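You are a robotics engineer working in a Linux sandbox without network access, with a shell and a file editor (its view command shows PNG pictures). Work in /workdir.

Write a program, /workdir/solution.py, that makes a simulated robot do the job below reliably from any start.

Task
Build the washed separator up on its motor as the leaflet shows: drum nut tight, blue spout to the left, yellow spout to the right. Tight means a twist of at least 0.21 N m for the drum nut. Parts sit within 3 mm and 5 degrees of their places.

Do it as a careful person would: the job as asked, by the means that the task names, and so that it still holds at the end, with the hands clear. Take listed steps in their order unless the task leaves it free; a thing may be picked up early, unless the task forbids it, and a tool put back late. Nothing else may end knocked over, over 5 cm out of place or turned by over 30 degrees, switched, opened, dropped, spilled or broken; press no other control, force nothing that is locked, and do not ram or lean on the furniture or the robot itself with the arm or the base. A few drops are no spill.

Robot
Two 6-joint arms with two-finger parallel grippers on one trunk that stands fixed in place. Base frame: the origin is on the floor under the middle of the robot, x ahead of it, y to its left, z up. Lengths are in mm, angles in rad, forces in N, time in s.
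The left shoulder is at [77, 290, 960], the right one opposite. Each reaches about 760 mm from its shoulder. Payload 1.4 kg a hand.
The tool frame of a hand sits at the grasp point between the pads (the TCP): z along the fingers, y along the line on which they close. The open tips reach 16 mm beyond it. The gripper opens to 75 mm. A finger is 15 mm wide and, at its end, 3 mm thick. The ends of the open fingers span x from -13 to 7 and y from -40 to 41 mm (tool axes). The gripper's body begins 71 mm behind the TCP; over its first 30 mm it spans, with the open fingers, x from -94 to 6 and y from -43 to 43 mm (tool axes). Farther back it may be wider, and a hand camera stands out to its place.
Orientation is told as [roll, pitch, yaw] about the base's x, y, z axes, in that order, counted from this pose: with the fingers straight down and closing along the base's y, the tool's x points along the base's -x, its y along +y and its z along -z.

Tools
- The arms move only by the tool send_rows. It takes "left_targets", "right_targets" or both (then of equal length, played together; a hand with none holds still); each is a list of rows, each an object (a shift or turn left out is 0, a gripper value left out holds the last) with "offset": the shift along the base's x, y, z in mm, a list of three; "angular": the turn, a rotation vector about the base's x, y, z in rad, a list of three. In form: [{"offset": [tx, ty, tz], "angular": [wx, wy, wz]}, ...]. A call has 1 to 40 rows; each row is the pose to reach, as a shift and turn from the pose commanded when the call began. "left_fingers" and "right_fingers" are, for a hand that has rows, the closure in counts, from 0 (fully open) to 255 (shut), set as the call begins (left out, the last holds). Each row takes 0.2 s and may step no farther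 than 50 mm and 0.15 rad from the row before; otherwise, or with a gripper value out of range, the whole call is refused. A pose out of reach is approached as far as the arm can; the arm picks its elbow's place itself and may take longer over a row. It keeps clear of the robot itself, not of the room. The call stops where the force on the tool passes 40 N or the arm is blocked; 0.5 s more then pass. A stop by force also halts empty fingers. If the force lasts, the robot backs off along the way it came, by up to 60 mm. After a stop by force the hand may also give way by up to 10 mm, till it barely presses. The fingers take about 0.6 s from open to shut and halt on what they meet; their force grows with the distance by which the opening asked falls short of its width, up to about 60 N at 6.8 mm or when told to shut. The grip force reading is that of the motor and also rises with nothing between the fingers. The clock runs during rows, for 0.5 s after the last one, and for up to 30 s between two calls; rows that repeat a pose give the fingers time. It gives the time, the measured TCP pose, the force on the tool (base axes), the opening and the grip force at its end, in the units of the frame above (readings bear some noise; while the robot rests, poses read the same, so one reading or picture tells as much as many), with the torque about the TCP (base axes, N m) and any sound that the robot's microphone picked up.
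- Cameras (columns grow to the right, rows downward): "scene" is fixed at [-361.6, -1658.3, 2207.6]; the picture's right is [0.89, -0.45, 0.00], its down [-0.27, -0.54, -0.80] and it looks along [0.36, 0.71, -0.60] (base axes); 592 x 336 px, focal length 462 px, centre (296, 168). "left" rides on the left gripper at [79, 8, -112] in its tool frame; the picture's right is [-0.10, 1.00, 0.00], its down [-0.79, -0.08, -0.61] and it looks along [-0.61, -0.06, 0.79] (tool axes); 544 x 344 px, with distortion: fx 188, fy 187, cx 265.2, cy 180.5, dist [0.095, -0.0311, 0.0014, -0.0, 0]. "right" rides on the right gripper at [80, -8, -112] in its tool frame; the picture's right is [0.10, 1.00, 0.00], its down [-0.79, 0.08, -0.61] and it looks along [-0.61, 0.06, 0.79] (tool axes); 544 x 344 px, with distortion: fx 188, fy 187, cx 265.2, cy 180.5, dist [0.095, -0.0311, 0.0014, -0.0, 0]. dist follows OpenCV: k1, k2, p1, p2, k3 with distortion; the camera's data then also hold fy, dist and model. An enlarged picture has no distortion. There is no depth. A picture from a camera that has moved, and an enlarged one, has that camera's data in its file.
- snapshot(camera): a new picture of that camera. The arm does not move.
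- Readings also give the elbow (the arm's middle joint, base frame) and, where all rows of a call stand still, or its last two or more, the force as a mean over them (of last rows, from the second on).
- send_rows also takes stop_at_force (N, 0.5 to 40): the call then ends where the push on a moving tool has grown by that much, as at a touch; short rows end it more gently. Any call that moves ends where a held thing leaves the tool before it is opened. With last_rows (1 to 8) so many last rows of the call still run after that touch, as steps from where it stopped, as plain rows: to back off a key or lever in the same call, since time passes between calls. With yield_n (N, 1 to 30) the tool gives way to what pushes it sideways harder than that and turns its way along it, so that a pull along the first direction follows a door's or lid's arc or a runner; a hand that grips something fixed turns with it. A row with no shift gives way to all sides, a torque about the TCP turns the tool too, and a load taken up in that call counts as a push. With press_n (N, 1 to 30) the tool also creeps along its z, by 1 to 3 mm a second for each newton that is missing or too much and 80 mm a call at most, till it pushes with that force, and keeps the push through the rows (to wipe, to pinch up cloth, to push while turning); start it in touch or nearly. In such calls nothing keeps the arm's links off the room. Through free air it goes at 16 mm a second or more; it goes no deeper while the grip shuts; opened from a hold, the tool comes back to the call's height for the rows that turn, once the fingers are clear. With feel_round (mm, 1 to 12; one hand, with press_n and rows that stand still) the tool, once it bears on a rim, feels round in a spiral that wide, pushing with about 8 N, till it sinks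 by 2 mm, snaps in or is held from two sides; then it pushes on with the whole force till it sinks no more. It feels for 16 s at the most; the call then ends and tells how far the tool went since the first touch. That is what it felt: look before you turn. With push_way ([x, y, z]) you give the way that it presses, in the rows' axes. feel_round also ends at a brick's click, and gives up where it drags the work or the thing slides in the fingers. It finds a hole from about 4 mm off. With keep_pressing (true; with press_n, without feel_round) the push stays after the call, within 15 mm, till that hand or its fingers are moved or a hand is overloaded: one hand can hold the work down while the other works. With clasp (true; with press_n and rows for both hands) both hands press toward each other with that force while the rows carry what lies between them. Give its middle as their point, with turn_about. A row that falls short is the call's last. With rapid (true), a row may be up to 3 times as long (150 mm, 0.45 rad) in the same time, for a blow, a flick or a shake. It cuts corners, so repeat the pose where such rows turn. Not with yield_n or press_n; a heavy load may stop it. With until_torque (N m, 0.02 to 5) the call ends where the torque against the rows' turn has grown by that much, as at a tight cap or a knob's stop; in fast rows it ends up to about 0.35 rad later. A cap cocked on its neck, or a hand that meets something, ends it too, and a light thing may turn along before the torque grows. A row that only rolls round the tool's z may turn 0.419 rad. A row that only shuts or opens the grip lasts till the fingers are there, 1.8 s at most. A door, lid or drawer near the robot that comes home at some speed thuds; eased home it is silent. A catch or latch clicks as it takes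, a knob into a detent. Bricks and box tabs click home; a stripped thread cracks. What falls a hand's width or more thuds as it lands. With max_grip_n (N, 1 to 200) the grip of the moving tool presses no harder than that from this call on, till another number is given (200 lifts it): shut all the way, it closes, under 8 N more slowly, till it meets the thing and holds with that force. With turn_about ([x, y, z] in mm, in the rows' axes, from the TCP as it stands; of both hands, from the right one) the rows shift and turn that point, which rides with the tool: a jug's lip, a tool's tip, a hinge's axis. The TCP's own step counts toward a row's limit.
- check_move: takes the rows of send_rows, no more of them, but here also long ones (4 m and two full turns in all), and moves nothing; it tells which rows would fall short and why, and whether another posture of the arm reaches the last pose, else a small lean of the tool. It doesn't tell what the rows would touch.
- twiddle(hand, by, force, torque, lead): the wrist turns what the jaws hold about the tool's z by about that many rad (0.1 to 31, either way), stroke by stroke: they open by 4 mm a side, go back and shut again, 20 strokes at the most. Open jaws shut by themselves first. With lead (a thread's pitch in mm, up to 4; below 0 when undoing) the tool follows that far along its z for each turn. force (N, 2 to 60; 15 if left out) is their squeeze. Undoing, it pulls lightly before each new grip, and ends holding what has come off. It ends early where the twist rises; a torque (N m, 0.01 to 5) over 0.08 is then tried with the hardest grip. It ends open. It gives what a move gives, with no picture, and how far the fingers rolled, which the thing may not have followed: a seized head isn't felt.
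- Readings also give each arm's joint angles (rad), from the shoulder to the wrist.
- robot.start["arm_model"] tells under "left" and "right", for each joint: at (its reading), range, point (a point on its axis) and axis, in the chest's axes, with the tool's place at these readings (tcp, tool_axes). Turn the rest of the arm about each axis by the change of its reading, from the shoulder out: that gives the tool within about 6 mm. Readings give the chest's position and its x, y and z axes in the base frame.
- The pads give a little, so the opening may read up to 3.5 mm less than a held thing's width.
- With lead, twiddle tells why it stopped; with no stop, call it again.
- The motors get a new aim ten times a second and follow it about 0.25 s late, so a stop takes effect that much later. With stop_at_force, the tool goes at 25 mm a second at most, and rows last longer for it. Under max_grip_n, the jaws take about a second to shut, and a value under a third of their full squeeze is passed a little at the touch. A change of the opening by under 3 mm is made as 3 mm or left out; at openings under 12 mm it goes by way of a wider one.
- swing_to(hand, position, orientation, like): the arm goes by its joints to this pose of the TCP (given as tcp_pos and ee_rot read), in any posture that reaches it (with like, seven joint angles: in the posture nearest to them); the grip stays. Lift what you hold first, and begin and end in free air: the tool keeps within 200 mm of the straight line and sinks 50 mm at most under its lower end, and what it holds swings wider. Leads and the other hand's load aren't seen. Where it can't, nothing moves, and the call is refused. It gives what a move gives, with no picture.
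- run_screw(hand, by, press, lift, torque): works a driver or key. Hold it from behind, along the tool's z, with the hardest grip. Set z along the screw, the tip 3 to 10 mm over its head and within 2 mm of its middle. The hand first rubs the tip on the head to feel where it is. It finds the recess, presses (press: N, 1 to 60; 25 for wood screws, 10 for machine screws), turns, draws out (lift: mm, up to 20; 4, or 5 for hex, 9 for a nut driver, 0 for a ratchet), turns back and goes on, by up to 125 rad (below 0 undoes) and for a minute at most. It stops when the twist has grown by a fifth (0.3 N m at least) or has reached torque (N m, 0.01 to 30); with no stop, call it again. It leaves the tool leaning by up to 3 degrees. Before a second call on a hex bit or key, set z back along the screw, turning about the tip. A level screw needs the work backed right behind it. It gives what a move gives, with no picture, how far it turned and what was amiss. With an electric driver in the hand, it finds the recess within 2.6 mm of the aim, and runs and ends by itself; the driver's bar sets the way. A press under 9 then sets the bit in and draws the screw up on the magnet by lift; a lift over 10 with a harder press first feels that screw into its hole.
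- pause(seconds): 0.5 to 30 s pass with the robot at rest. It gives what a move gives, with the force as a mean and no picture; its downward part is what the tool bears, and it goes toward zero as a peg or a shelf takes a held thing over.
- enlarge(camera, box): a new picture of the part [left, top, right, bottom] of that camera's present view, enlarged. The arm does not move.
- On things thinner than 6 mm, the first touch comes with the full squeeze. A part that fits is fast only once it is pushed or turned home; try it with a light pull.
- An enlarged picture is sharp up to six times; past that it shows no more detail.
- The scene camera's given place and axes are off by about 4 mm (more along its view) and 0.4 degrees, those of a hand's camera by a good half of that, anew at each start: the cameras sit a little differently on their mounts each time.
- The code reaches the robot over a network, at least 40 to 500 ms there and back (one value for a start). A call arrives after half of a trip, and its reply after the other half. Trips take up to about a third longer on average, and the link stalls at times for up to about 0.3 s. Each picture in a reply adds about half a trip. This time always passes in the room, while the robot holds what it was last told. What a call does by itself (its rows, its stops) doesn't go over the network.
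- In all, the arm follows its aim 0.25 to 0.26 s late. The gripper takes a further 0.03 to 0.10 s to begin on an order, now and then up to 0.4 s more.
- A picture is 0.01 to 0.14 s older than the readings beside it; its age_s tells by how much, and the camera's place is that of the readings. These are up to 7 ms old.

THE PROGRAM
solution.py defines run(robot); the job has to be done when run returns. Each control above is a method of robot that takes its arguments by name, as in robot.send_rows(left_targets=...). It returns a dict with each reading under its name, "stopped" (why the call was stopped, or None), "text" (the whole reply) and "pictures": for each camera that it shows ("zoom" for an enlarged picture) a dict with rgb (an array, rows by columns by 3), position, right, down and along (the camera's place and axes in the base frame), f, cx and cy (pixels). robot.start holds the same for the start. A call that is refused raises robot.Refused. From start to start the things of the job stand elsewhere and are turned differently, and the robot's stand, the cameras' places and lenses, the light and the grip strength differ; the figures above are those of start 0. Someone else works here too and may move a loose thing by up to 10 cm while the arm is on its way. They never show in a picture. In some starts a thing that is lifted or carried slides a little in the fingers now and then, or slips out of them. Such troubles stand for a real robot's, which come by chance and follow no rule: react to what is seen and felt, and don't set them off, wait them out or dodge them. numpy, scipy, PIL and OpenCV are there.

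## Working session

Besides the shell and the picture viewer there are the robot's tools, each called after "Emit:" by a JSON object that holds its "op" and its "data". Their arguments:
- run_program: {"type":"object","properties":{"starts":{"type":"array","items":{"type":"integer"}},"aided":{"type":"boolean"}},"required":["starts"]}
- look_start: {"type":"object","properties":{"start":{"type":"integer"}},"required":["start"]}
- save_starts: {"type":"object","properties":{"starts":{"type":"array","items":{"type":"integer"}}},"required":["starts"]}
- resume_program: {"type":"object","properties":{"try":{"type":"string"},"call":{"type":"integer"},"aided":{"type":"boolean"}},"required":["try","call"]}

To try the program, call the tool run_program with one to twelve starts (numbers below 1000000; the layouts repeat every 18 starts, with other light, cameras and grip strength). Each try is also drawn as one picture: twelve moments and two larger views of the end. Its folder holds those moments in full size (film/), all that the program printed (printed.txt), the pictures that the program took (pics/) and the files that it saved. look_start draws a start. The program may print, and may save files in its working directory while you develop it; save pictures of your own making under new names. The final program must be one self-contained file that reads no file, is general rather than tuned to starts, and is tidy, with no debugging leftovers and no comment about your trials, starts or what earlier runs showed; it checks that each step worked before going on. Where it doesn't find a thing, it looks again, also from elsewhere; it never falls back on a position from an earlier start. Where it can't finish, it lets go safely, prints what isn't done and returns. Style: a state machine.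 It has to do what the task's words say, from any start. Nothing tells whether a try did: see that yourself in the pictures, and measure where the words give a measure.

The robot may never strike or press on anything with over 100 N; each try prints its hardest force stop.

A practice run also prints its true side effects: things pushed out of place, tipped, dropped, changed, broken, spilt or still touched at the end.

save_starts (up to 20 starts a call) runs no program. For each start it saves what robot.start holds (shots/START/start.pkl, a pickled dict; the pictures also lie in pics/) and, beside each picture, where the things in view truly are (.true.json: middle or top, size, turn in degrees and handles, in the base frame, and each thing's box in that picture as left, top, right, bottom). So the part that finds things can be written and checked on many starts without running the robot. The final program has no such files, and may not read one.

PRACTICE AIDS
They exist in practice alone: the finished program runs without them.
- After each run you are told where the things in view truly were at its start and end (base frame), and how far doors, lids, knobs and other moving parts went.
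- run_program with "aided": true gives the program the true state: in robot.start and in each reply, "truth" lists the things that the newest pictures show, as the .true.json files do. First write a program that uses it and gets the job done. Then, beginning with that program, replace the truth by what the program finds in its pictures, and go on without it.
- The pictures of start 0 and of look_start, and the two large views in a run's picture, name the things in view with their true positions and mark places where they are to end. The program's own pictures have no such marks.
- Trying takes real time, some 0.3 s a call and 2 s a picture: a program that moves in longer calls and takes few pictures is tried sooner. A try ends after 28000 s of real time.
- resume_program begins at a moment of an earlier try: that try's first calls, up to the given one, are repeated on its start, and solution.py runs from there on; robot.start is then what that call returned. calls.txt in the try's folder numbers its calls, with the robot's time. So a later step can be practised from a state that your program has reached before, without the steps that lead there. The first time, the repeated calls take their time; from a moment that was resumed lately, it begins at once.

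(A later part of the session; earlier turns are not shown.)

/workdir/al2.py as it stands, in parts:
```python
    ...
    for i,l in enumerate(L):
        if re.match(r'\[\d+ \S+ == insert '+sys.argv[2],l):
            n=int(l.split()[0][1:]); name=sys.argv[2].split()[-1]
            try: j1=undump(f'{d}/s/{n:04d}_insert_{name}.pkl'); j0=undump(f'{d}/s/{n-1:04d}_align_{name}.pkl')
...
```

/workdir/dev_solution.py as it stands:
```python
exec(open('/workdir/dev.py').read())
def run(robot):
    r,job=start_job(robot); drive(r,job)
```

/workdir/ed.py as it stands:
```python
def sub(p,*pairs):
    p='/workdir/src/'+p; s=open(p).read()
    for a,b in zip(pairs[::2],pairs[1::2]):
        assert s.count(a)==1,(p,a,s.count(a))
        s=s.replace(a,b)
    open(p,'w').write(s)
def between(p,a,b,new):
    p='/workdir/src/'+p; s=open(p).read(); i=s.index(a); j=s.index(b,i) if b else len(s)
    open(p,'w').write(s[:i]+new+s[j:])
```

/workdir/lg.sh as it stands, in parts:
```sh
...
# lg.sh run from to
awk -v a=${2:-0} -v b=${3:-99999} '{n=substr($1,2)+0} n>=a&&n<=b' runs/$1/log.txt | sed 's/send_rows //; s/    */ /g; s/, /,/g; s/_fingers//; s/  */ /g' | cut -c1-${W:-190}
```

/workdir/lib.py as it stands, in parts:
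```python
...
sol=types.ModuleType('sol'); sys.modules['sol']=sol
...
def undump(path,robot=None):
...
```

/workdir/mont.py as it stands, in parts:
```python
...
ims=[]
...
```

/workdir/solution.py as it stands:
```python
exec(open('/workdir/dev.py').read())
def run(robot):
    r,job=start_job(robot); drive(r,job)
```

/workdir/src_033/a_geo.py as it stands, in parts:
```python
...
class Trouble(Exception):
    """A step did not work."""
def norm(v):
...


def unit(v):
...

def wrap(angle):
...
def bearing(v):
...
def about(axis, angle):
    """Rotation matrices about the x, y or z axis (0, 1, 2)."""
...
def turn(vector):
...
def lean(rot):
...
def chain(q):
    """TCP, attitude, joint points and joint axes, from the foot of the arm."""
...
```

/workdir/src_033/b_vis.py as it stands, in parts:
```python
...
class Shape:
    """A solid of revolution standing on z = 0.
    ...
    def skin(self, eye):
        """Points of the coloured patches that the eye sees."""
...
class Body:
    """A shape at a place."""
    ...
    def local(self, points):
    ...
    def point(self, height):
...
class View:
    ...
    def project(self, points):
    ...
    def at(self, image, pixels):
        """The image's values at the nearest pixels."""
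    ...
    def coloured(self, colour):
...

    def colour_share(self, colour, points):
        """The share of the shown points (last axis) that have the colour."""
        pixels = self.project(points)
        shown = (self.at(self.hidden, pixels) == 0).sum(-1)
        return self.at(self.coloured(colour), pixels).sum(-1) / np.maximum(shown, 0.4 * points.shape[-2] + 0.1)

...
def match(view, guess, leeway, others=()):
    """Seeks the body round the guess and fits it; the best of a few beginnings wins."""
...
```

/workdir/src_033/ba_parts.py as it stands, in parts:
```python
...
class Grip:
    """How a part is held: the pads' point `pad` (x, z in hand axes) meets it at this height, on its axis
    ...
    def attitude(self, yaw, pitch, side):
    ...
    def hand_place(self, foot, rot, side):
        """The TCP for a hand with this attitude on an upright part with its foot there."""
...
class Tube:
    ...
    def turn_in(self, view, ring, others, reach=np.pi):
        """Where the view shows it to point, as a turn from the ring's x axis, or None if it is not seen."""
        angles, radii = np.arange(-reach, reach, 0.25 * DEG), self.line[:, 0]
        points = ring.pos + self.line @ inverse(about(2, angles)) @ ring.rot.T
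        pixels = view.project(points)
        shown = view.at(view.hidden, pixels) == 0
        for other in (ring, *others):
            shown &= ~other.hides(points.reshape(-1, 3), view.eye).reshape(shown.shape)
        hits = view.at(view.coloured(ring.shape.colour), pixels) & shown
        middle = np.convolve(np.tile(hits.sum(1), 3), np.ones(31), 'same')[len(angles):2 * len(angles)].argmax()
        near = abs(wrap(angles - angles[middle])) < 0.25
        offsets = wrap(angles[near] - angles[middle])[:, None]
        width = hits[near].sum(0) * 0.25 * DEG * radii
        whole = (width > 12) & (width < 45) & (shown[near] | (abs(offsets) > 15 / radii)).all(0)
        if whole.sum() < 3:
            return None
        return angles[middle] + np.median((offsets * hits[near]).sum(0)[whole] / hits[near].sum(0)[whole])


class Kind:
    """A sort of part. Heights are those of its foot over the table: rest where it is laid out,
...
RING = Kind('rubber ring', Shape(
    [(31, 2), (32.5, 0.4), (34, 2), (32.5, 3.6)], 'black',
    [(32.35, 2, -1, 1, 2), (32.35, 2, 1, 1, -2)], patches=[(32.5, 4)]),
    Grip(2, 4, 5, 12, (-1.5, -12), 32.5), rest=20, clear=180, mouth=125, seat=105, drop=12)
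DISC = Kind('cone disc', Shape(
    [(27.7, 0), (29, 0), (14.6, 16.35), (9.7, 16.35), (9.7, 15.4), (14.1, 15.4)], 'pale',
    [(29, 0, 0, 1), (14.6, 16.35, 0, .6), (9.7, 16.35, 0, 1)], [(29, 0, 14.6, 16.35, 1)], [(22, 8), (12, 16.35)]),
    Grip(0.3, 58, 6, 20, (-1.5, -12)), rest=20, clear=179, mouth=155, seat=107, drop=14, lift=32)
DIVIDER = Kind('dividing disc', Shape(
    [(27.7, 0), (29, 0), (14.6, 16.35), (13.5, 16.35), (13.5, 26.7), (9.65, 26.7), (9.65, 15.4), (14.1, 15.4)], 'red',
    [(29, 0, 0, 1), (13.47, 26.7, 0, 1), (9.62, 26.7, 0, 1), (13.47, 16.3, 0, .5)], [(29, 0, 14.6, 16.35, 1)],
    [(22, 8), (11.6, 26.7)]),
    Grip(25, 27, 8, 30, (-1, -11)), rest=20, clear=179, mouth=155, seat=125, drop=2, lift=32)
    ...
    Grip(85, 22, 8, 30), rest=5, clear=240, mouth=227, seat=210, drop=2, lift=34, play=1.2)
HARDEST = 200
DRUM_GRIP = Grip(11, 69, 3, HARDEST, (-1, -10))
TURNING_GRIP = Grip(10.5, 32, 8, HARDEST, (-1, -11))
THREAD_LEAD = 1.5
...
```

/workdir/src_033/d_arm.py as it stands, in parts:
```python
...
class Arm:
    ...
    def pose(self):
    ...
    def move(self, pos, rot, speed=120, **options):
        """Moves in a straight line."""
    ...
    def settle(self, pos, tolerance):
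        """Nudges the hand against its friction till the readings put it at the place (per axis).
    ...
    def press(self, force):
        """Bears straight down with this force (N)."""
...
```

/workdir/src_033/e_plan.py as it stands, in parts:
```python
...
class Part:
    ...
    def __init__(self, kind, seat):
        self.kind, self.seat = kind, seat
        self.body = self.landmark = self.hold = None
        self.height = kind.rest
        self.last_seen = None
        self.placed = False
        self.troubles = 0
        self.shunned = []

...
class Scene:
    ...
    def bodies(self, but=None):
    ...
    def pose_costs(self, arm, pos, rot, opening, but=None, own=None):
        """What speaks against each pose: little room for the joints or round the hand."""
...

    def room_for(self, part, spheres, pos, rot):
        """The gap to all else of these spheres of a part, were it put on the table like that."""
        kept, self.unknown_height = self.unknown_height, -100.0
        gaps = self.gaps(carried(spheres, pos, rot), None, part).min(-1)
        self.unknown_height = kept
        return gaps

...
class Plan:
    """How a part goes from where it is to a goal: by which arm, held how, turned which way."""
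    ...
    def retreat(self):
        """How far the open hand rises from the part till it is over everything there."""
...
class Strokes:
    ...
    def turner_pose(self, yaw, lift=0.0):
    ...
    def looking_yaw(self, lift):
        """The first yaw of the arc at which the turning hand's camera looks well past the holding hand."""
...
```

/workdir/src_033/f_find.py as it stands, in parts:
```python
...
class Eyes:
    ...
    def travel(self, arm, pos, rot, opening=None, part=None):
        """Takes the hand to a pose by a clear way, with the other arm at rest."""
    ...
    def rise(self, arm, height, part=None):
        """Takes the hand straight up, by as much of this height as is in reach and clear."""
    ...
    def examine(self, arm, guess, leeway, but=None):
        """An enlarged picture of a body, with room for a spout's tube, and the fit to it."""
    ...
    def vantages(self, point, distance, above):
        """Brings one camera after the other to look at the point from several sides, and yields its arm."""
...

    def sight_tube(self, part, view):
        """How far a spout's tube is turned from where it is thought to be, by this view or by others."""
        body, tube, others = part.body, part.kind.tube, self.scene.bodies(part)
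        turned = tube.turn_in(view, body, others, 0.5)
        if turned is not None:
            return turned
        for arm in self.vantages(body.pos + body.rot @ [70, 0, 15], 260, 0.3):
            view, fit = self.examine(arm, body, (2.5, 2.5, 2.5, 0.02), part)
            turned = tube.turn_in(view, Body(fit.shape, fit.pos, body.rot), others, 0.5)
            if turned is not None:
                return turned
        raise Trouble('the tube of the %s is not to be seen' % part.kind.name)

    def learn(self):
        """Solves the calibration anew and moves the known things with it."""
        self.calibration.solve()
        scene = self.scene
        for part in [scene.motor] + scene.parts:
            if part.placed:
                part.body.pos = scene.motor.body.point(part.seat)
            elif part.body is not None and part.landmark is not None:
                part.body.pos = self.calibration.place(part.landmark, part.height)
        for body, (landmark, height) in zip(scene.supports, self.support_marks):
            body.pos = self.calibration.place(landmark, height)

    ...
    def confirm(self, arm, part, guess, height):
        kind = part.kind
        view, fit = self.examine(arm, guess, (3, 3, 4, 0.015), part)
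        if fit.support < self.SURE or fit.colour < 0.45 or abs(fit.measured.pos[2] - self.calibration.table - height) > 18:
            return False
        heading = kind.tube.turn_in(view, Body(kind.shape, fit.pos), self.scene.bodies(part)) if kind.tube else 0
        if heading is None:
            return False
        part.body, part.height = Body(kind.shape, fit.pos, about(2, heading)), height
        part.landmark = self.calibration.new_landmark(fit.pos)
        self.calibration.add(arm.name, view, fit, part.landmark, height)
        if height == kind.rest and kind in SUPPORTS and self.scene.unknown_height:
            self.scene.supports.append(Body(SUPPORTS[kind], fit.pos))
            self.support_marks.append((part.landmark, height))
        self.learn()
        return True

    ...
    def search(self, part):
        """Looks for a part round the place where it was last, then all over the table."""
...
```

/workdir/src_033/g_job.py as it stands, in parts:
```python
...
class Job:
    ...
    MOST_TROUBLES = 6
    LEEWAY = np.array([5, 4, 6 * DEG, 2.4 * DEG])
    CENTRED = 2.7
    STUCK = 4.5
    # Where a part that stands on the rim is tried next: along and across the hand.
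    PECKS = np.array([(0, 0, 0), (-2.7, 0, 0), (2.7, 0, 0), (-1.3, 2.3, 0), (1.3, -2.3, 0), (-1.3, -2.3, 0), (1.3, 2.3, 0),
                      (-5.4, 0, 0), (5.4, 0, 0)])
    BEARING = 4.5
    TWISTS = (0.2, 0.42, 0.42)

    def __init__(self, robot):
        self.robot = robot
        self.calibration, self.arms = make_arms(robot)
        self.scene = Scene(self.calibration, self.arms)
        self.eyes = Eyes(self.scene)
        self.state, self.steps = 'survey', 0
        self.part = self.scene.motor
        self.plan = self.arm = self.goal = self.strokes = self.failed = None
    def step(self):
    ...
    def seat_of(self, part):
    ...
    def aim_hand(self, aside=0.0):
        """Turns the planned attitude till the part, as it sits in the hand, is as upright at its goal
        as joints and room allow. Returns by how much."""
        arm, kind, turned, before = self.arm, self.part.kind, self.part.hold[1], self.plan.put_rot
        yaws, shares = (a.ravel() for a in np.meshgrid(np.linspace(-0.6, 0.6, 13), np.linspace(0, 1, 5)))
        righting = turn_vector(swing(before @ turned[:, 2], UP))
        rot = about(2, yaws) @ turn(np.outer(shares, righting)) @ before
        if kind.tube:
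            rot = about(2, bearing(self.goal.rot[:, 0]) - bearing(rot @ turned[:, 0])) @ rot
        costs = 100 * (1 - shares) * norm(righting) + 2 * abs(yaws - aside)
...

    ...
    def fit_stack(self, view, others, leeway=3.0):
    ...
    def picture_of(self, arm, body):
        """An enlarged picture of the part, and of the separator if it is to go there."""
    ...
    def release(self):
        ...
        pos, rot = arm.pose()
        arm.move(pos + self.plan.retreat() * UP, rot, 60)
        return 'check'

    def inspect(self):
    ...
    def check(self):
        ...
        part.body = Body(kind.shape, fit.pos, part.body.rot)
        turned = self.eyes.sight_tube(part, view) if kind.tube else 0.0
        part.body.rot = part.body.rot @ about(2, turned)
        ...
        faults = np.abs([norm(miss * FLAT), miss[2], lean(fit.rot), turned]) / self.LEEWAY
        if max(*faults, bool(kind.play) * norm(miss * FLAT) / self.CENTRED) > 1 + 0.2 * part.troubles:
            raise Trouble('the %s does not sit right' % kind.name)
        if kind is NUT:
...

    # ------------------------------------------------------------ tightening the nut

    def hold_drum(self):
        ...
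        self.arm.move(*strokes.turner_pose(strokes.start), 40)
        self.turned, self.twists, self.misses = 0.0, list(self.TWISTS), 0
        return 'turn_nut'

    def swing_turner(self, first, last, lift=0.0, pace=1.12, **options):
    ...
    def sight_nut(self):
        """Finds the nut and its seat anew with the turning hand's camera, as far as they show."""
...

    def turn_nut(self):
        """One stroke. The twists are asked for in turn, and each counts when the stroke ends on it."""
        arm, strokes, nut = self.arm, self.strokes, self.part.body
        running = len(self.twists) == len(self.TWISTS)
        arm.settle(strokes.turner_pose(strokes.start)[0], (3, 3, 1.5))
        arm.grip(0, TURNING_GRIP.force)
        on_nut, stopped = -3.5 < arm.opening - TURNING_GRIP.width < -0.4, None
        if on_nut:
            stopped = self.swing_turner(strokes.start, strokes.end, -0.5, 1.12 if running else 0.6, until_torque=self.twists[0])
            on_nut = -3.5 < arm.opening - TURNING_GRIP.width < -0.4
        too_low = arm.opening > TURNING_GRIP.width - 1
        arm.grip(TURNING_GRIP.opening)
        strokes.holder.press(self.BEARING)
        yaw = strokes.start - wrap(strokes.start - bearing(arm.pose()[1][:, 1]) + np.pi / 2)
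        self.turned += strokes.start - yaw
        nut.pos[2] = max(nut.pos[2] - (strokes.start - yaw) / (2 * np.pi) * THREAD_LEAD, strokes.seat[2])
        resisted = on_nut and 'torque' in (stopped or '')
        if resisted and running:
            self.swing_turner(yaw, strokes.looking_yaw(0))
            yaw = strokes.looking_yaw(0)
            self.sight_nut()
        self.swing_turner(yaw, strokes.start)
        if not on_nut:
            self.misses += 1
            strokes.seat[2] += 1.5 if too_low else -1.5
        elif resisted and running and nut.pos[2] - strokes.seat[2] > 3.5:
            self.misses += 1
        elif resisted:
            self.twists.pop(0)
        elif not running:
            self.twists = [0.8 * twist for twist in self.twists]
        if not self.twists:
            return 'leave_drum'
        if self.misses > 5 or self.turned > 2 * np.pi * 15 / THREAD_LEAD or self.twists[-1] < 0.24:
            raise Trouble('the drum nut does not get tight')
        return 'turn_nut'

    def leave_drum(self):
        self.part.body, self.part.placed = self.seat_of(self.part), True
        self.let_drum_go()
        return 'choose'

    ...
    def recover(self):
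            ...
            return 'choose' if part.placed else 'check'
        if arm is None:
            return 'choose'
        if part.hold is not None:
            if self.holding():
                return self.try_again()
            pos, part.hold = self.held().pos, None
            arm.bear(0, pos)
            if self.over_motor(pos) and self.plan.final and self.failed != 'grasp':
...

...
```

```bash
cd /workdir; cat > e34.py <<'E'
exec(open('/workdir/ed.py').read())
sub('b_vis.py',
'''    def colour_share(self, colour, points):''',
'''    def coloured_like(self, body):
        """What has the body's colour, and nearly the hue that the body shows in this picture."""
        mask = self.coloured(body.shape.colour)
        hue = cv2.cvtColor(self.image / 255, cv2.COLOR_RGB2HSV)[..., 0]
        pixels = self.project(body.pos + body.shape.skin(body.local(self.eye)) @ body.rot.T)
        own = self.at(hue, pixels)[self.at(mask, pixels)]
        if len(own) < 5:
            return mask
        low, high = np.percentile(own, (25, 75))
        return mask & (hue > low - 6) & (hue < high + 8)

    def colour_share(self, colour, points):''')
sub('ba_parts.py',
'''        hits = view.at(view.coloured(ring.shape.colour), pixels) & shown
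''','''        if reach < np.pi and shown[len(angles) // 2].sum() < 8:
            return None
        hits = view.at(view.coloured_like(ring), pixels) & shown
''',
'''        if whole.sum() < 3:''','''        if whole.sum() < 4:''',
'''Grip(0.3, 58, 6, 20, (-1.5, -12))''','''Grip(0.3, 58, 6, 20, (-1, -10.7))''',
'''HARDEST = 200
''','''RING_OUTLINE = Shape(RING.shape.profile, 'black', RING.shape.rims[:1], patches=RING.shape.patches)
HELD_RING_SCALE = 0.985
HARDEST = 200
CENTRING_GRIP = Grip(0, 70, 2.5, 15, (-1, -10))
''')
between('f_find.py','    def sight_tube(','    def learn(','''    def sight_tube(self, part, view, slight):
        """How far a spout's tube is turned from where it is thought to be. More than a slight turn
        is believed only where two views agree on it."""
        body, tube, others = part.body, part.kind.tube, self.scene.bodies(part)
        sights = (self.examine(arm, body, (2.5, 2.5, 2.5, 0.02), part)
                  for arm in self.vantages(body.pos + body.rot @ [70, 0, 15], 260, 0.3))
        seen = []
        for view, fit in itertools.chain([(view, body)], sights):
            turned = tube.turn_in(view, Body(fit.shape, fit.pos, body.rot), others, 0.5)
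            if turned is not None:
                if abs(turned) < slight or any(abs(turned - other) < slight for other in seen):
                    return turned
                seen.append(turned)
        if not seen:
            raise Trouble('the tube of the %s is not to be seen' % part.kind.name)
        return min(seen, key=abs)

''')
sub('f_find.py','fit.colour < 0.45','fit.colour < 0.35')
sub('e_plan.py',
'''        self.troubles = 0
''','''        self.troubles = self.nudges = 0
''',
'''    def room_for(self,''','''    def hand_across(self, grip, foot, way, lifts):
        """The arm and attitude that take hold there with the jaws closing as nearly as may be along this way."""
        yaws, pitches = (a.ravel() for a in np.meshgrid(Plan.YAWS, np.arange(0, 0.85, 0.07)))
        rot = attitude(yaws, pitches)
        pos, arms = grip.hand_place(foot, rot, 0), list(self.arms.values())
        costs = np.array([np.max([self.pose_costs(arm, pos + lift * UP, rot, grip.opening) for lift in lifts], 0)
                          + 8 * np.cos(yaws - bearing(way)) ** 2 + pitches for arm in arms])
        if not np.isfinite(costs.min()):
            raise Trouble('there is no room for a hand')
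        hand, k = np.unravel_index(costs.argmin(), costs.shape)
        return arms[hand], rot[k]

    def room_for(self,''')
sub('g_job.py',
'''    TWISTS = (0.2, 0.42, 0.42)
''','''    RUNNING_TWIST, FULL_TWIST, LEAST_TWIST = 0.2, 0.42, 0.3
''',
'''        if kind.tube:
            swung =''','''        if kind is RING:
            fit.pos = view.eye + HELD_RING_SCALE * (fit.pos - view.eye)
        if kind.tube:
            swung =''',
'''        arm.move(pos + self.plan.retreat() * UP, rot, 60)
        return 'check'
''','''        arm.move(pos + self.plan.retreat() * UP, rot, 60)
        return 'check_ring' if kind is RING and self.plan.final else 'check'
''',
'''self.eyes.sight_tube(part, view) if''','''self.eyes.sight_tube(part, view, self.LEEWAY[3]) if''',
'''        if max(*faults, bool(kind.play) * norm(miss * FLAT) / self.CENTRED) > 1 + 0.2 * part.troubles:
''','''        allowed = 2 if kind in (DISC, DIVIDER) else 1 + 0.2 * part.troubles
        if max(*faults, bool(kind.play) * norm(miss * FLAT) / self.CENTRED) > allowed:
''',
'''    # ------------------------------------------------------------ tightening the nut
''','''    def sight_ring(self):
        """Finds the ring's seat and the ring on it anew. Tells whether both show."""
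        ring = self.part
        view = self.picture_of(self.arm, ring.body)
        stack = self.fit_stack(view, [ring.body])
        seat = stack.point(ring.seat)
        fit = match(view, Body(RING_OUTLINE, seat + UP), (3, 3, 0.5, 0.012), self.scene.bodies(ring))
        log('   ring', fit.pos - seat, round(lean(fit.rot) / DEG, 1), round(fit.support, 2), round(stack.support, 2))
        if min(stack.support, fit.support) < 0.55:
            return False
        self.goal.pos, ring.body.pos = seat, fit.pos
        return True

    def check_ring(self):
        """The ring does not find its seat by itself: it may lie on the lip, off the middle."""
        ring = self.part
        if not self.sight_ring():
            return 'check'
        if norm((ring.body.pos - self.goal.pos) * FLAT) > 1.3 + 0.3 * ring.nudges and ring.nudges < 5:
            return 'centre_ring'
        ring.body, ring.placed = self.seat_of(ring), True
        return 'choose'

    def centre_ring(self):
        """Shuts the jaws lightly on the drum base, which pushes the ring to the middle."""
        ring, grip = self.part, CENTRING_GRIP
        ring.nudges += 1
        over = RING.clear + Plan.HOVER - ring.seat
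        arm, rot = self.scene.hand_across(grip, self.goal.pos, ring.body.pos - self.goal.pos, (0, 20, over))
        log('plan squeeze', arm.name, round(bearing(rot[:, 1]) / DEG), round(lean(rot) / DEG), round(bearing(ring.body.pos - self.goal.pos) / DEG))
        self.arm = arm
        self.eyes.travel(arm, grip.hand_place(ring.body.pos + over * UP, rot, 0), rot, grip.opening)
        for lift in (24, 9):
            self.sight_ring()
            pos = grip.hand_place(ring.body.pos + lift * UP, rot, 0)
            arm.move(pos, rot, 60)
        arm.settle(pos, (1, 1, 1.5))
        pos = grip.hand_place(self.goal.pos, rot, 0)
        arm.move(pos, rot, 15)
        arm.grip(0, grip.force)
        arm.grip(grip.opening)
        arm.move(pos + over * UP, rot, 50)
        return 'check_ring'

    # ------------------------------------------------------------ tightening the nut
''',
'''        self.turned, self.twists, self.misses = 0.0, list(self.TWISTS), 0
''','''        self.turned, self.twist, self.stops, self.misses = 0.0, self.FULL_TWIST, 0, 0
''',
'''        if arm is None:
            return 'choose'
''','''        if arm is None:
            return 'choose'
        if self.failed == 'centre_ring':
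            arm.grip(Arm.WIDEST)
            self.eyes.rise(arm, RING.clear - RING.seat)
            return 'check_ring'
''')
between('g_job.py','    def turn_nut(','    def leave_drum(','''    def turn_nut(self):
        """One stroke. The nut is run down briskly till it resists, then turned slowly with the full twist.
        It is tight when stroke after stroke ends on that twist, and the last one hardly turns it."""
        arm, strokes, nut = self.arm, self.strokes, self.part.body
        twist, pace = (self.twist, 0.6) if self.stops else (self.RUNNING_TWIST, 1.12)
        arm.settle(strokes.turner_pose(strokes.start)[0], (3, 3, 1.5))
        arm.grip(0, TURNING_GRIP.force)
        stopped = self.on_nut() and self.swing_turner(strokes.start, strokes.end, -0.5, pace, until_torque=twist)
        on_nut, too_low = self.on_nut(), arm.opening > TURNING_GRIP.width - 1
        arm.grip(TURNING_GRIP.opening)
        strokes.holder.press(self.BEARING)
        arc = wrap(strokes.start - bearing(arm.pose()[1][:, 1]) + np.pi / 2)
        yaw = strokes.start - arc
        self.turned += arc
        nut.pos[2] = max(nut.pos[2] - arc / (2 * np.pi) * THREAD_LEAD, strokes.seat[2])
        log('   stroke', twist, round(arc, 2), bool(stopped), self.stops, round(nut.pos[2] - strokes.seat[2], 1))
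        if not on_nut:
            self.misses += 1
            strokes.seat[2] += 1.5 if too_low else -1.5
        elif 'torque' in (stopped or ''):
            self.stops += 1
            if self.stops == 1:
                self.swing_turner(yaw, strokes.looking_yaw(0))
                yaw = strokes.looking_yaw(0)
                self.sight_nut()
        elif self.stops:
            self.twist, self.stops = max(0.95 * self.twist, self.LEAST_TWIST), 0
        self.swing_turner(yaw, strokes.start)
        if on_nut and self.stops >= (3 if arc < 0.3 else 7):
            if nut.pos[2] - strokes.seat[2] > 3.5 + self.part.troubles:
                raise Trouble('the drum nut sticks before it is down')
            return 'leave_drum'
        if self.misses > 5 or self.turned > 2 * np.pi * 15 / THREAD_LEAD:
            raise Trouble('the drum nut does not get tight')
        return 'turn_nut'

    def on_nut(self):
        return -3.5 < self.arm.opening - TURNING_GRIP.width < -0.4

''')
E
python3 e34.py && python3 tb.py | cut -c1-60; python3 - <<'E'
exec(open('/workdir/lib.py').read())
for d in sorted(glob.glob('/workdir/runs/033_*'))[:12]:
    f=sorted(glob.glob(d+'/s/*_check_ring.pkl'))[0]; j=undump(f); j.scene.parts[1].body.pos=j.goal.pos+[2,0,1]
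    out=[]
    for way in (0,30,60,90,120,150):
        arm,rot=j.scene.hand_across(CENTRING_GRIP,j.goal.pos,about(2,way*DEG)@[1,0,0],(0,20,87))
        out.append(f'{arm.name[0]} {round((bearing(rot[:,1])/DEG-way+90)%180-90)}/{round(lean(rot)/DEG)}')
    print(d[-2:],j.goal.pos.round(),out)
E
```

```text
23 480 blue logged 1.2 now 1.2 true 0.8 shown 20 ring [217.4
23 501 yellow logged 1.5 now 1.5 true 0.8 shown 20 ring [43.
24 482 blue logged 0.9 now 0.9 true 0.5 shown 20 ring [218.4
24 503 yellow logged 0.2 now 0.1 true -0.5 shown 9 ring [43.
27 479 blue logged -0.0 now -0.0 true -0.8 shown 20 ring [21
27 502 yellow logged -0.5 now None true -0.8 shown 0 ring [5
28 484 blue logged -0.5 now -0.6 true -0.5 shown 20 ring [21
28 507 yellow logged -1.4 now -1.3 true -1.5 shown 20 ring [
29 533 blue logged 2.1 now 2.1 true 2.0 shown 20 ring [216.3
29 556 yellow logged -17.5 now None true 0.0 shown 0 ring [4
29 575 yellow logged -22.2 now None true 32.0 shown 20 ring 
29 599 yellow logged -17.1 now None true 65.0 shown 20 ring 
29 622 yellow logged -24.0 now None true 96.0 shown 20 ring 
29 641 yellow logged -16.0 now None true 131.0 shown 20 ring
29 664 yellow logged -23.5 now None true 164.0 shown 20 ring
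31 513 blue logged 0.3 now 0.3 true 0.5 shown 20 ring [217.4
31 531 yellow logged 1.0 now None true 1.5 shown 0 ring [44.
32 507 blue logged 1.4 now 1.4 true 1.0 shown 20 ring [216.9
32 526 yellow logged -0.9 now None true -1.0 shown 9 ring [4
43 545 blue logged 1.0 now 1.0 true 0.5 shown 20 ring [217.5
43 575 yellow logged 1.7 now None true 1.5 shown 14 ring [43
23 [444. 200. 834.] ['l 0/0', 'l 0/8', 'l -8/4', 'l 0/0', 'l 0/0', 'l 0/0']
24 [547. 101. 832.] ['l 0/36', 'l 0/24', 'l 0/28', 'l 0/28', 'l 0/28', 'r 0/44']
26 [548. 151. 834.] ['l 8/40', 'l 0/24', 'l 8/20', 'l 7/24', 'l 0/28', 'l -8/48']
27 [ 546. -100.  832.] ['r -8/36', 'l 0/48', 'r 0/28', 'r 0/24', 'r 0/28', 'r 0/32']
28 [494. 150. 834.] ['l 0/0', 'l 0/32', 'l 0/24', 'l 0/12', 'l 0/12', 'l -8/0']
29 [545. 100. 834.] ['l 8/40', 'l 0/32', 'l 0/32', 'l 0/28', 'l 0/32', 'r 0/48']
30 [546.  99. 833.] ['l 8/36', 'l 0/28', 'l 0/28', 'l 0/32', 'l -8/28', 'r 0/48']
31 [545. 100. 835.] ['l 8/32', 'l 0/28', 'l 0/28', 'l 0/24', 'l -8/24', 'r 0/48']
32 [548. 154. 834.] ['l -45/32', 'l 45/16', 'l 15/16', 'l 7/28', 'l -8/32', 'l -15/32']
33 [549. 102. 833.] ['l 0/32', 'l 0/20', 'l 8/20', 'l 0/28', 'l 0/24', 'r -8/48']
34 [548. 149. 832.] ['l 15/24', 'l 7/20', 'l 0/24', 'l 0/20', 'l 0/20', 'l -23/24']
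43 [547. 102. 833.] ['l 0/44', 'l -8/24', 'l 0/20', 'l 0/20', 'l 0/24', 'r -8/48']
```

```bash
cd /workdir; cat > e34b.py <<'E'
exec(open('/workdir/ed.py').read())
sub('g_job.py',
'''        ring = self.part
        if not self.sight_ring():
            return 'check'
''','''        ring = self.part
        for self.arm in itertools.chain([self.arm], self.eyes.vantages(ring.body.pos, 200, 0.4)):
            if self.sight_ring():
                break
        else:
            return 'check'
''')
E
python3 e34b.py; for s in 23 24 43 27 28 31 32; do echo -- $s; grep -E 'sits (blue|yellow|float|milk)|== (choose|finish|recover) (blue|yellow|float|milk)' runs/033_start$s/log.txt | sed 's/believed \[[^]]*\]//; s/^\[[0-9]* [0-9]*s\] *//; s/ z\[.*//; s/  */ /g; s/== [a-z]* [a-z ]*true/true/' | paste - - ; done
```

```text
-- 23
sits blue spout [ 1.69 0.23 -0.16] 0.1 1.2 0.92 357	true [444.0, 238.0, 846.0]
sits yellow spout [-0.07 -0.67 -0.59] 0.1 1.5 0.85 368	true [446.0, 159.0, 882.0]
sits float chamber [ 0.03 -0.26 1.09] 0.0 0.0 0.83 384	true [445.0, 199.0, 922.0]
sits float [-0.4 1.41 -0.8 ] 0.5 0.0 0.86 82	true [444.0, 201.0, 922.0]
sits milk bowl [ 0.04 -1.12 -1.17] 0.1 0.0 0.79 345	true [444.0, 198.0, 974.0]
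sits milk plug [ 0.39 -0.9 -1.48] 0.5 0.0 0.85 120	true [443.0, 199.0, 985.0]
true [443.0, 199.0, 985.0]	
-- 24
sits blue spout [0.2 0.16 0.38] 0.1 0.9 0.96 354	true [547.0, 138.0, 846.0]
sits yellow spout [ 1.12 -0.51 1.62] 0.1 0.2 0.96 382	true [545.0, 59.0, 882.0]
sits float chamber [ 0.72 -0.86 0.64] 0.1 0.0 0.78 381	true [547.0, 98.0, 922.0]
sits float [-0.72 0.36 -1.32] 0.6 0.0 0.78 72	true [543.0, 100.0, 922.0]
sits milk bowl [ 1.11 -0.41 -0.44] 0.0 0.0 0.74 350	true [546.0, 100.0, 974.0]
sits milk plug [ 3.03 -1.46 -1.57] 1.1 0.0 0.84 119	true [544.0, 100.0, 985.0]
true [544.0, 100.0, 985.0]	sits milk plug [ 2.4 -1.34 -1.47] 0.8 0.0 0.84 126
true [543.0, 100.0, 985.0]	true [543.0, 100.0, 985.0]
-- 43
sits blue spout [ 0.04 -0.7 0.2 ] 0.2 1.0 0.96 361	true [547.0, 139.0, 846.0]
sits yellow spout [0.94 0.34 0.02] 0.1 1.7 0.98 363	true [546.0, 62.0, 882.0]
sits float chamber [1.52 0.17 0.34] 0.1 0.0 0.91 384	true [547.0, 101.0, 922.0]
sits float [ 0.61 0.51 -1.28] 0.1 0.0 0.88 112	true [545.0, 102.0, 922.0]
sits milk bowl [3.11 0.53 0.06] 0.2 0.0 0.82 331	true [548.0, 101.0, 974.0]
true [548.0, 101.0, 974.0]	sits milk bowl [ 2.15 -0.27 -1.21] 0.9 0.0 0.63 333
true [547.0, 102.0, 974.0]	sits milk plug [ 1.22 -0.07 -0.85] 0.5 0.0 0.84 124
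true [546.0, 101.0, 985.0]	true [546.0, 101.0, 985.0]
-- 27
sits blue spout [ 0.99 1.17 -0.86] 0.1 -0.0 0.95 320	true [547.0, -60.0, 846.0]
sits yellow spout [ 0.64 -0.64 0.5 ] 0.1 -0.5 0.87 403	true [544.0, -140.0, 882.0]
sits float chamber [ 1.94 0.47 -0.37] 0.2 0.0 0.59 417	true [547.0, -100.0, 922.0]
sits float [-0.16 0.92 -1.06] 0.5 0.0 0.74 69	true [544.0, -100.0, 922.0]
sits milk bowl [0.63 0.44 1.45] 0.1 0.0 0.65 249	true [546.0, -99.0, 974.0]
sits milk plug [ 1.71 0.93 -1.5 ] 0.3 0.0 0.84 121	true [544.0, -100.0, 985.0]
true [544.0, -100.0, 985.0]	
-- 28
sits blue spout [-0.83 -1.59 -1.43] 0.1 -0.5 0.97 351	true [495.0, 189.0, 846.0]
sits yellow spout [0.64 0.39 0.81] 0.1 -1.4 0.98 381	true [495.0, 111.0, 882.0]
sits float chamber [0.37 0.8 1.21] 0.1 0.0 0.86 377	true [495.0, 151.0, 922.0]
sits float [-0.29 0.96 -0.41] 0.8 0.0 0.84 84	true [495.0, 151.0, 922.0]
sits milk bowl [ 0.75 -0.01 -1.91] 0.1 0.0 0.8 335	true [495.0, 151.0, 974.0]
sits milk plug [ 1.16 -0.46 -1.43] 0.0 0.0 0.82 117	true [493.0, 151.0, 985.0]
true [493.0, 151.0, 985.0]	
-- 31
sits blue spout [ 0.59 -1.15 -1.18] 0.1 0.3 0.9 353	true [544.0, 138.0, 846.0]
sits yellow spout [-0.04 -1.04 0.13] 0.3 1.0 0.96 370	true [548.0, 60.0, 882.0]
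sits float chamber [0.36 0.19 0.51] 0.1 0.0 0.91 381	true [545.0, 100.0, 922.0]
sits float [-0.43 0.58 -1.4 ] 0.2 0.0 0.84 62	true [543.0, 101.0, 922.0]
sits milk bowl [-0.21 -0.16 0.28] 0.1 0.0 0.73 285	true [544.0, 100.0, 974.0]
sits milk plug [ 0.13 -0.73 -0.66] 0.3 0.0 0.8 128	true [542.0, 100.0, 985.0]
true [542.0, 100.0, 985.0]	
-- 32
sits blue spout [ 0.49 0.35 -0.63] 0.1 1.4 0.97 366	true [546.0, 189.0, 846.0]
sits yellow spout [0.08 0.47 0.72] 0.3 -0.9 0.97 371	true [543.0, 110.0, 882.0]
sits float chamber [-0.15 0.26 0.41] 0.1 0.0 0.83 377	true [545.0, 150.0, 922.0]
sits float [ 2.61 1.78 -1.54] 0.4 0.0 0.86 80	true [547.0, 152.0, 922.0]
true [547.0, 152.0, 922.0]	sits float [-0.84 0.03 -0.41] 0.8 0.0 0.87 75
true [545.0, 151.0, 922.0]	sits milk bowl [-0.18 0.68 0.13] 0.1 0.0 0.77 335
true [544.0, 150.0, 974.0]	sits milk plug [ 1.02 -0.07 -2.12] 0.6 0.0 0.84 122
true [543.0, 151.0, 985.0]	true [543.0, 151.0, 985.0]
```

```bash
cd /workdir; for p in "milk plug" "float" "milk bowl" "yellow spout"; do echo -- $p; python3 al2.py 033 "$p believed" 2>&1 | head -0; done; sed -i "s/name=sys.argv\[2\].split()\[-1\]/name=sys.argv[2].split()[-1]/; s/'+sys.argv\[2\],l)/'+sys.argv[2]+' believed',l)/" al2.py;  for p in "milk plug" "float" "milk bowl" "float chamber"; do echo -- $p; python3 al2.py 033 "$p"; done; python3 mont.py v/a.png 2 1 $(for s in 31 23; do n=$(grep '== check milk plug' runs/033_start$s/log.txt | head -1 | sed 's/\[\([0-9]*\).*/\1/'); m=$(grep '== insert milk plug' runs/033_start$s/log.txt | head -1 | sed 's/\[\([0-9]*\).*/\1/'); printf "runs/033_start$s/v/%04d.jpg runs/033_start$s/v/%04d.jpg " $m $((n+1)); done)
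```

```text
-- milk plug
-- float
-- milk bowl
-- yellow spout
-- milk plug
start23 l 32 before [-3.1 -0.3  4.1] after [-2.1  0.8  1.5] goal-true [ 0.6 -0.2]
start24 l 40 before [-3.8  0.6  3. ] after [-3.8  0.5  1. ] goal-true [-0.4 -0.6]
start24 l 44 before [-4.1  0.2 -0. ] after [-4.9  0.   0.8] goal-true [-2.  -0.9]
start27 r 40 before [-1.3 -0.8  1.6] after [-1.3  0.7  1.1] goal-true [ 1.7 -0.9]
start28 l 35 before [-2.1  1.   4.5] after [-2.2  1.2  1.4] goal-true [-1.3  1.5]
start31 l 52 before [-4.  -0.5  4.2] after [-2.9 -1.7  0.7] goal-true [-1.5 -0.7]
start32 l 39 before [-3.5  0.4  1.8] after [-2.9  0.8  1.4] goal-true [-1.7  2.3]
start43 l 39 before [-0.   2.2  1.6] after [-0.1  1.6  0.9] goal-true [2.4 3.1]
-- float
start23 l 16 before [-1.   0.1  1.8] after [-0.8 -0.1  1.1] goal-true [0.6 0.2]
start24 l 28 before [0.5 0.1 1.2] after [-1.   0.1  1.9] goal-true [ 0.3 -1.3]
start27 r 31 before [ 0.2 -0.9  1.6] after [ 1.6 -1.   1. ] goal-true [ 1.8 -1.6]
start28 l 20 before [0.2 1.5 1.4] after [-0.6  1.4  1. ] goal-true [-1.2  2. ]
start31 l 32 before [-0.1  0.6  2.1] after [-0.5  0.7  0.8] goal-true [-1.1 -0.2]
start32 l 24 before [-1.8 -0.2  3. ] after [-1.1 -0.4  1.1] goal-true [-1.   2.4]
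start32 l 28 before [0.2 0.9 0.5] after [-0.6  0.6  1.1] goal-true [-1.3  2.4]
start43 l 48 before [-0.3  0.9  1.2] after [-0.9  1.2  0.9] goal-true [1.3 1.8]
-- milk bowl
start23 l 27 before [-1.7  2.3 -1.2] after [-0.7  1.4 -1. ] goal-true [ 0.3 -0.3]
start24 l 34 before [2.9 0.6 3.7] after [-0.6  2.2 -0.7] goal-true [-0.5 -1.3]
start27 l 52 before [-1.4 -0.5 -1.2] after [-1.1 -0.4 -1.6] goal-true [1.3 1.9]
start28 l 25 before [4.1 1.2 3.6] after [-1.6 -0.3  0.3] goal-true [-2.   0.9]
start31 l 42 before [-0.2  0.1  3.4] after [-1.9  0.9 -1.3] goal-true [-1.  -0.6]
start32 l 26 before [0.3 0.4 1.9] after [-0.8 -0.3  0.3] goal-true [-2.6  1.8]
start43 l 24 before [-0.9  2.  -0.7] after [ 1.3  0.9 -0.9] goal-true [3.7 0.7]
start43 l 34 before [-2.2  3.2 -1.9] after [-1.6  2.2 -1. ] goal-true [2.  2.9]
-- float chamber
start23 l 12 before [0.1 0.3 1.8] after [-0.9  0.3 -0.1] goal-true [0.3 0.2]
start24 l 28 before [2.  0.  0.1] after [ 1.2 -0.2  0.2] goal-true [ 0.8 -1.6]
start27 r 47 before [ 1.3 -0.   0.8] after [ 1.  -0.2 -0.1] goal-true [ 1.6 -1.9]
start28 l 19 before [-0.2  0.2 -0.1] after [-0.2 -0.1  0. ] goal-true [-1.3  2.2]
start31 l 28 before [ 0.5 -0.3 -0.5] after [ 0.1 -0.3 -0.5] goal-true [-0.6 -0.6]
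start32 l 23 before [0.  0.2 0.3] after [ 0.2  0.1 -0.1] goal-true [-1.1  2. ]
start43 l 27 before [1.  0.7 0.3] after [ 0.6  0.9 -0.3] goal-true [1.5 2.1]
```

View /workdir/v/a.png

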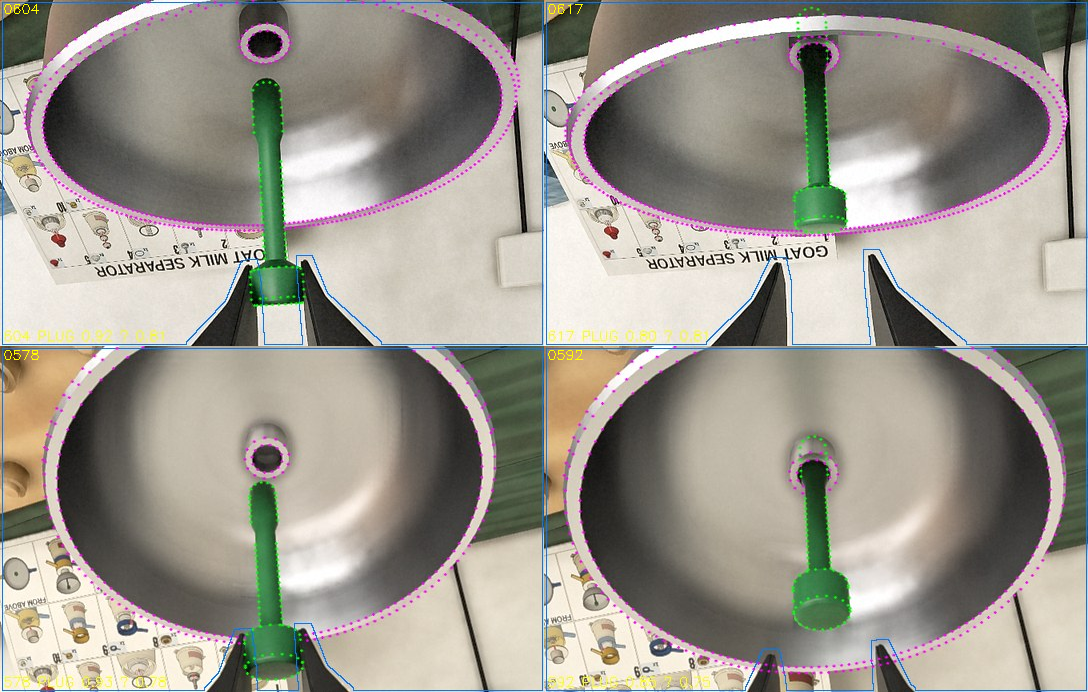

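```bash
cd /workdir; cat > pl.py <<'E'
exec(open('/workdir/lib.py').read())
import re
def scaled(sh,k,kz=1):
    r=sh.rims.copy(); f=sh.flanks.copy(); r[:,0]=(r[:,0]+r[:,4])*k-r[:,4]; f[:,[0,2]]*=k; r[:,1]*=kz; f[:,[1,3]]*=kz
    return Shape(sh.profile*[k,kz],sh.colour,r,f,sh.patches)
for kind,vs in ((PLUG,[(1,1),(.985,1),(.975,1),(.965,1),(.98,.993)]),(FLOAT,[(1,1),(.993,1),(.988,1)])):
  res={v:{'insert':[],'check':[]} for v in vs}
  for d in sorted(glob.glob('/workdir/runs/033_*')):
    L=open(d+'/log.txt').read().split('\n')
    base=[re.search(r'true \[(.*?)\]',l).group(1) for l in L if '== choose drum base' in l]
    for i,l in enumerate(L):
        st='insert' if f'== insert {kind.name} bel' in l else 'check' if f'== check {kind.name} bel' in l else None
        if not st: continue
        n=int(l.split()[0][1:])+(st=='check'); t=np.array(re.search(r'true \[(.*?)\]',l).group(1).split(','),float); ax=np.array(base[-1].split(','),float)
        z=np.array(re.search(r' z\[(.*?)\]',l).group(1).split(','),float).mean()-730
        v,fits=undump(f'{d}/v/{n:04d}.pkl')
        if len(fits)<2: continue
        (f,g,lw,oth),(s,*_)=fits[0],fits[-1]
        ray=unit((f.pos-v.eye)*FLAT); R=np.array([ray,[-ray[1],ray[0],0],UP])
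        for k in vs:
            q=match(v,Body(scaled(kind.shape,*k),g.pos,g.rot),lw,oth)
            res[k][st].append(np.r_[R@(q.point(kind.shape.top/2)-s.point(z)-(t-ax)*FLAT),q.support])
  for k in vs:
    print(kind.name,k,*[f'{st} {np.mean(r,0)} sd {np.std(r,0)[:3]}' for st,r in res[k].items()])
E
python3 pl.py
```

```text
milk plug (1, 1) insert [ 2.42 -0.29 -1.08  0.9 ] sd [1.6  1.15 0.28] check [ 3.43 -0.   -1.54  0.84] sd [1.55 0.87 0.42]
milk plug (0.985, 1) insert [ 1.22 -0.29 -0.77  0.9 ] sd [1.2  1.15 0.23] check [ 2.26 -0.01 -0.87  0.84] sd [1.65 0.87 0.44]
milk plug (0.975, 1) insert [ 0.56 -0.29 -0.57  0.92] sd [1.21 1.15 0.21] check [ 1.49 -0.01 -0.43  0.84] sd [1.62 0.87 0.45]
milk plug (0.965, 1) insert [ 0.03 -0.28 -0.39  0.91] sd [1.23 1.15 0.2 ] check [ 0.68 -0.    0.03  0.85] sd [1.6  0.87 0.42]
milk plug (0.98, 0.993) insert [ 0.81 -0.29 -0.03  0.91] sd [1.48 1.15 0.16] check [ 1.89 -0.   -0.04  0.84] sd [1.63 0.87 0.42]
float (1, 1) insert [ 0.03 -0.45 -1.11  0.7 ] sd [1.12 1.11 0.3 ] check [ 0.31 -0.27 -1.34  0.83] sd [0.72 1.12 0.43]
float (0.993, 1) insert [-0.76 -0.45 -0.6   0.7 ] sd [1.15 1.1  0.31] check [ 0.07 -0.27 -0.97  0.83] sd [0.65 1.09 0.57]
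float (0.988, 1) insert [-1.33 -0.45 -0.2   0.71] sd [1.17 1.11 0.37] check [-0.03 -0.27 -0.74  0.82] sd [0.69 1.06 0.65]
```

```bash
cd /workdir; cat > e34c.py <<'E'
exec(open('/workdir/ed.py').read())
between('ba_parts.py',"PLUG = Kind(","    Grip(85",'''PLUG = Kind('milk plug', Shape(
    [(0, 0), (3.8, 0), (5.6, 2), (5.6, 19.5), (4.15, 23.5), (4.15, 75.9), (9.4, 75.9), (10.4, 76.9), (10.4, 88.7),
     (9.4, 89.7), (0, 89.7)], 'green',
    [(9.4, 88.7, 0, 1, 1.2), (9.4, 76.9, 0, 1, 1.2), (3.8, 2, 0, .5, 2)],
    [(4.35, 25.5, 4.35, 75.7, 1), (10.6, 76.9, 10.6, 88.7, 1), (5.8, 3, 5.8, 19.5, 1)],
    [(6, 89.9), (10.6, 83), (4.35, 50)]),
''')
E
python3 e34c.py; cat > mock.py <<'E'
exec(open('/workdir/lib.py').read())
sol.log=lambda *a: print(*a)
class Fake:
    class Refused(Exception): pass
    truth=None
    def __init__(s): s.n=0; s.stop=None
    def send_rows(s,**k):
        s.n+=1; r={'stopped':None,'text':''}
        for h,a in s.job.arms.items():
            pos,rot,_,_=chain(a.commanded); op=a.opening
            if h+'_targets' in k:
                rows=k[h+'_targets']
                prev=np.zeros(3)
                for x in rows: assert norm(np.array(x['offset'])-prev)<50; prev=np.array(x['offset'])
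                t=rows[-1]
                if 'until_torque' in k and s.stop: t=rows[min(s.stop.pop(0),len(rows)-1)]; r['stopped']='the torque grew' if t is not rows[-1] else None
                pos=pos+t['offset']; rot=turn(t['angular'])@rot
                if h+'_fingers' in k: op=max(75*(1-k[h+'_fingers']/255),s.w)
            r.update({h+'_tcp_pos':pos+a.foot,h+'_ee_rot':Rotation.from_matrix(rot).as_euler('xyz'),h+'_opening':op,h+'_contact_force':[0,0,0],h+'_moment':[0,0,0]})
        return r
def load(f,v):
    r=Fake(); j=undump(f,r); r.job=j
    for p in j.scene.parts: p.nudges=0
    view=undump(v)[0]; Arm.look=lambda s,p=None:view
    return r,j
if __name__=='__main__':
    r,j=load(glob.glob('runs/033_start30/s/*_check_ring.pkl')[0],'runs/033_start30/v/0143.pkl'); r.w=69; j.state='check_ring'
    for _ in range(4): j.step(); print(j.state,r.n)
    r,j=load(sorted(glob.glob('runs/033_start24/s/*_turn_nut_nut.pkl'))[-4],'runs/033_start24/v/0442.pkl'); r.w=30.2
    j.twist,j.stops=0.42,0; r.stop=[8,99,12,11,2]
    while j.state=='turn_nut': j.step(); print(j.state,r.n)
E
python3 mock.py
```

```text
   ring [-4.6  -1.48  1.77] 1.9 0.95 0.78
centre_ring 0
plan squeeze left 15 44 -162
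   ring [-4.6  -1.48  1.77] 1.9 0.95 0.82
   ring [-4.6  -1.48  1.77] 1.9 0.95 0.82
check_ring 13
   ring [-4.6  -1.48  1.77] 1.9 0.95 0.82
centre_ring 13
plan squeeze left 15 44 -162
   ring [-4.6  -1.48  1.77] 1.9 0.95 0.82
   ring [-4.6  -1.48  1.77] 1.9 0.95 0.82
check_ring 25
   stroke 0.2 1.1 True 0 0.0
   nut [ 2.66  0.06 -1.4 ] []
turn_nut 6
   stroke 0.42 1.68 False 1 0.0
turn_nut 16
   stroke 0.2 1.61 True 0 0.0
   nut [ 2.77  0.05 -1.48] []
turn_nut 23
   stroke 0.39899999999999997 0.78 True 1 0.0
turn_nut 28
   stroke 0.39899999999999997 0.17 True 2 0.0
leave_drum 33
```

```bash
cd /workdir; cp dev_solution.py solution.py; df -h /workdir | tail -1
```

```text
/dev/vda        252G  6.8G   75G   9% /
```

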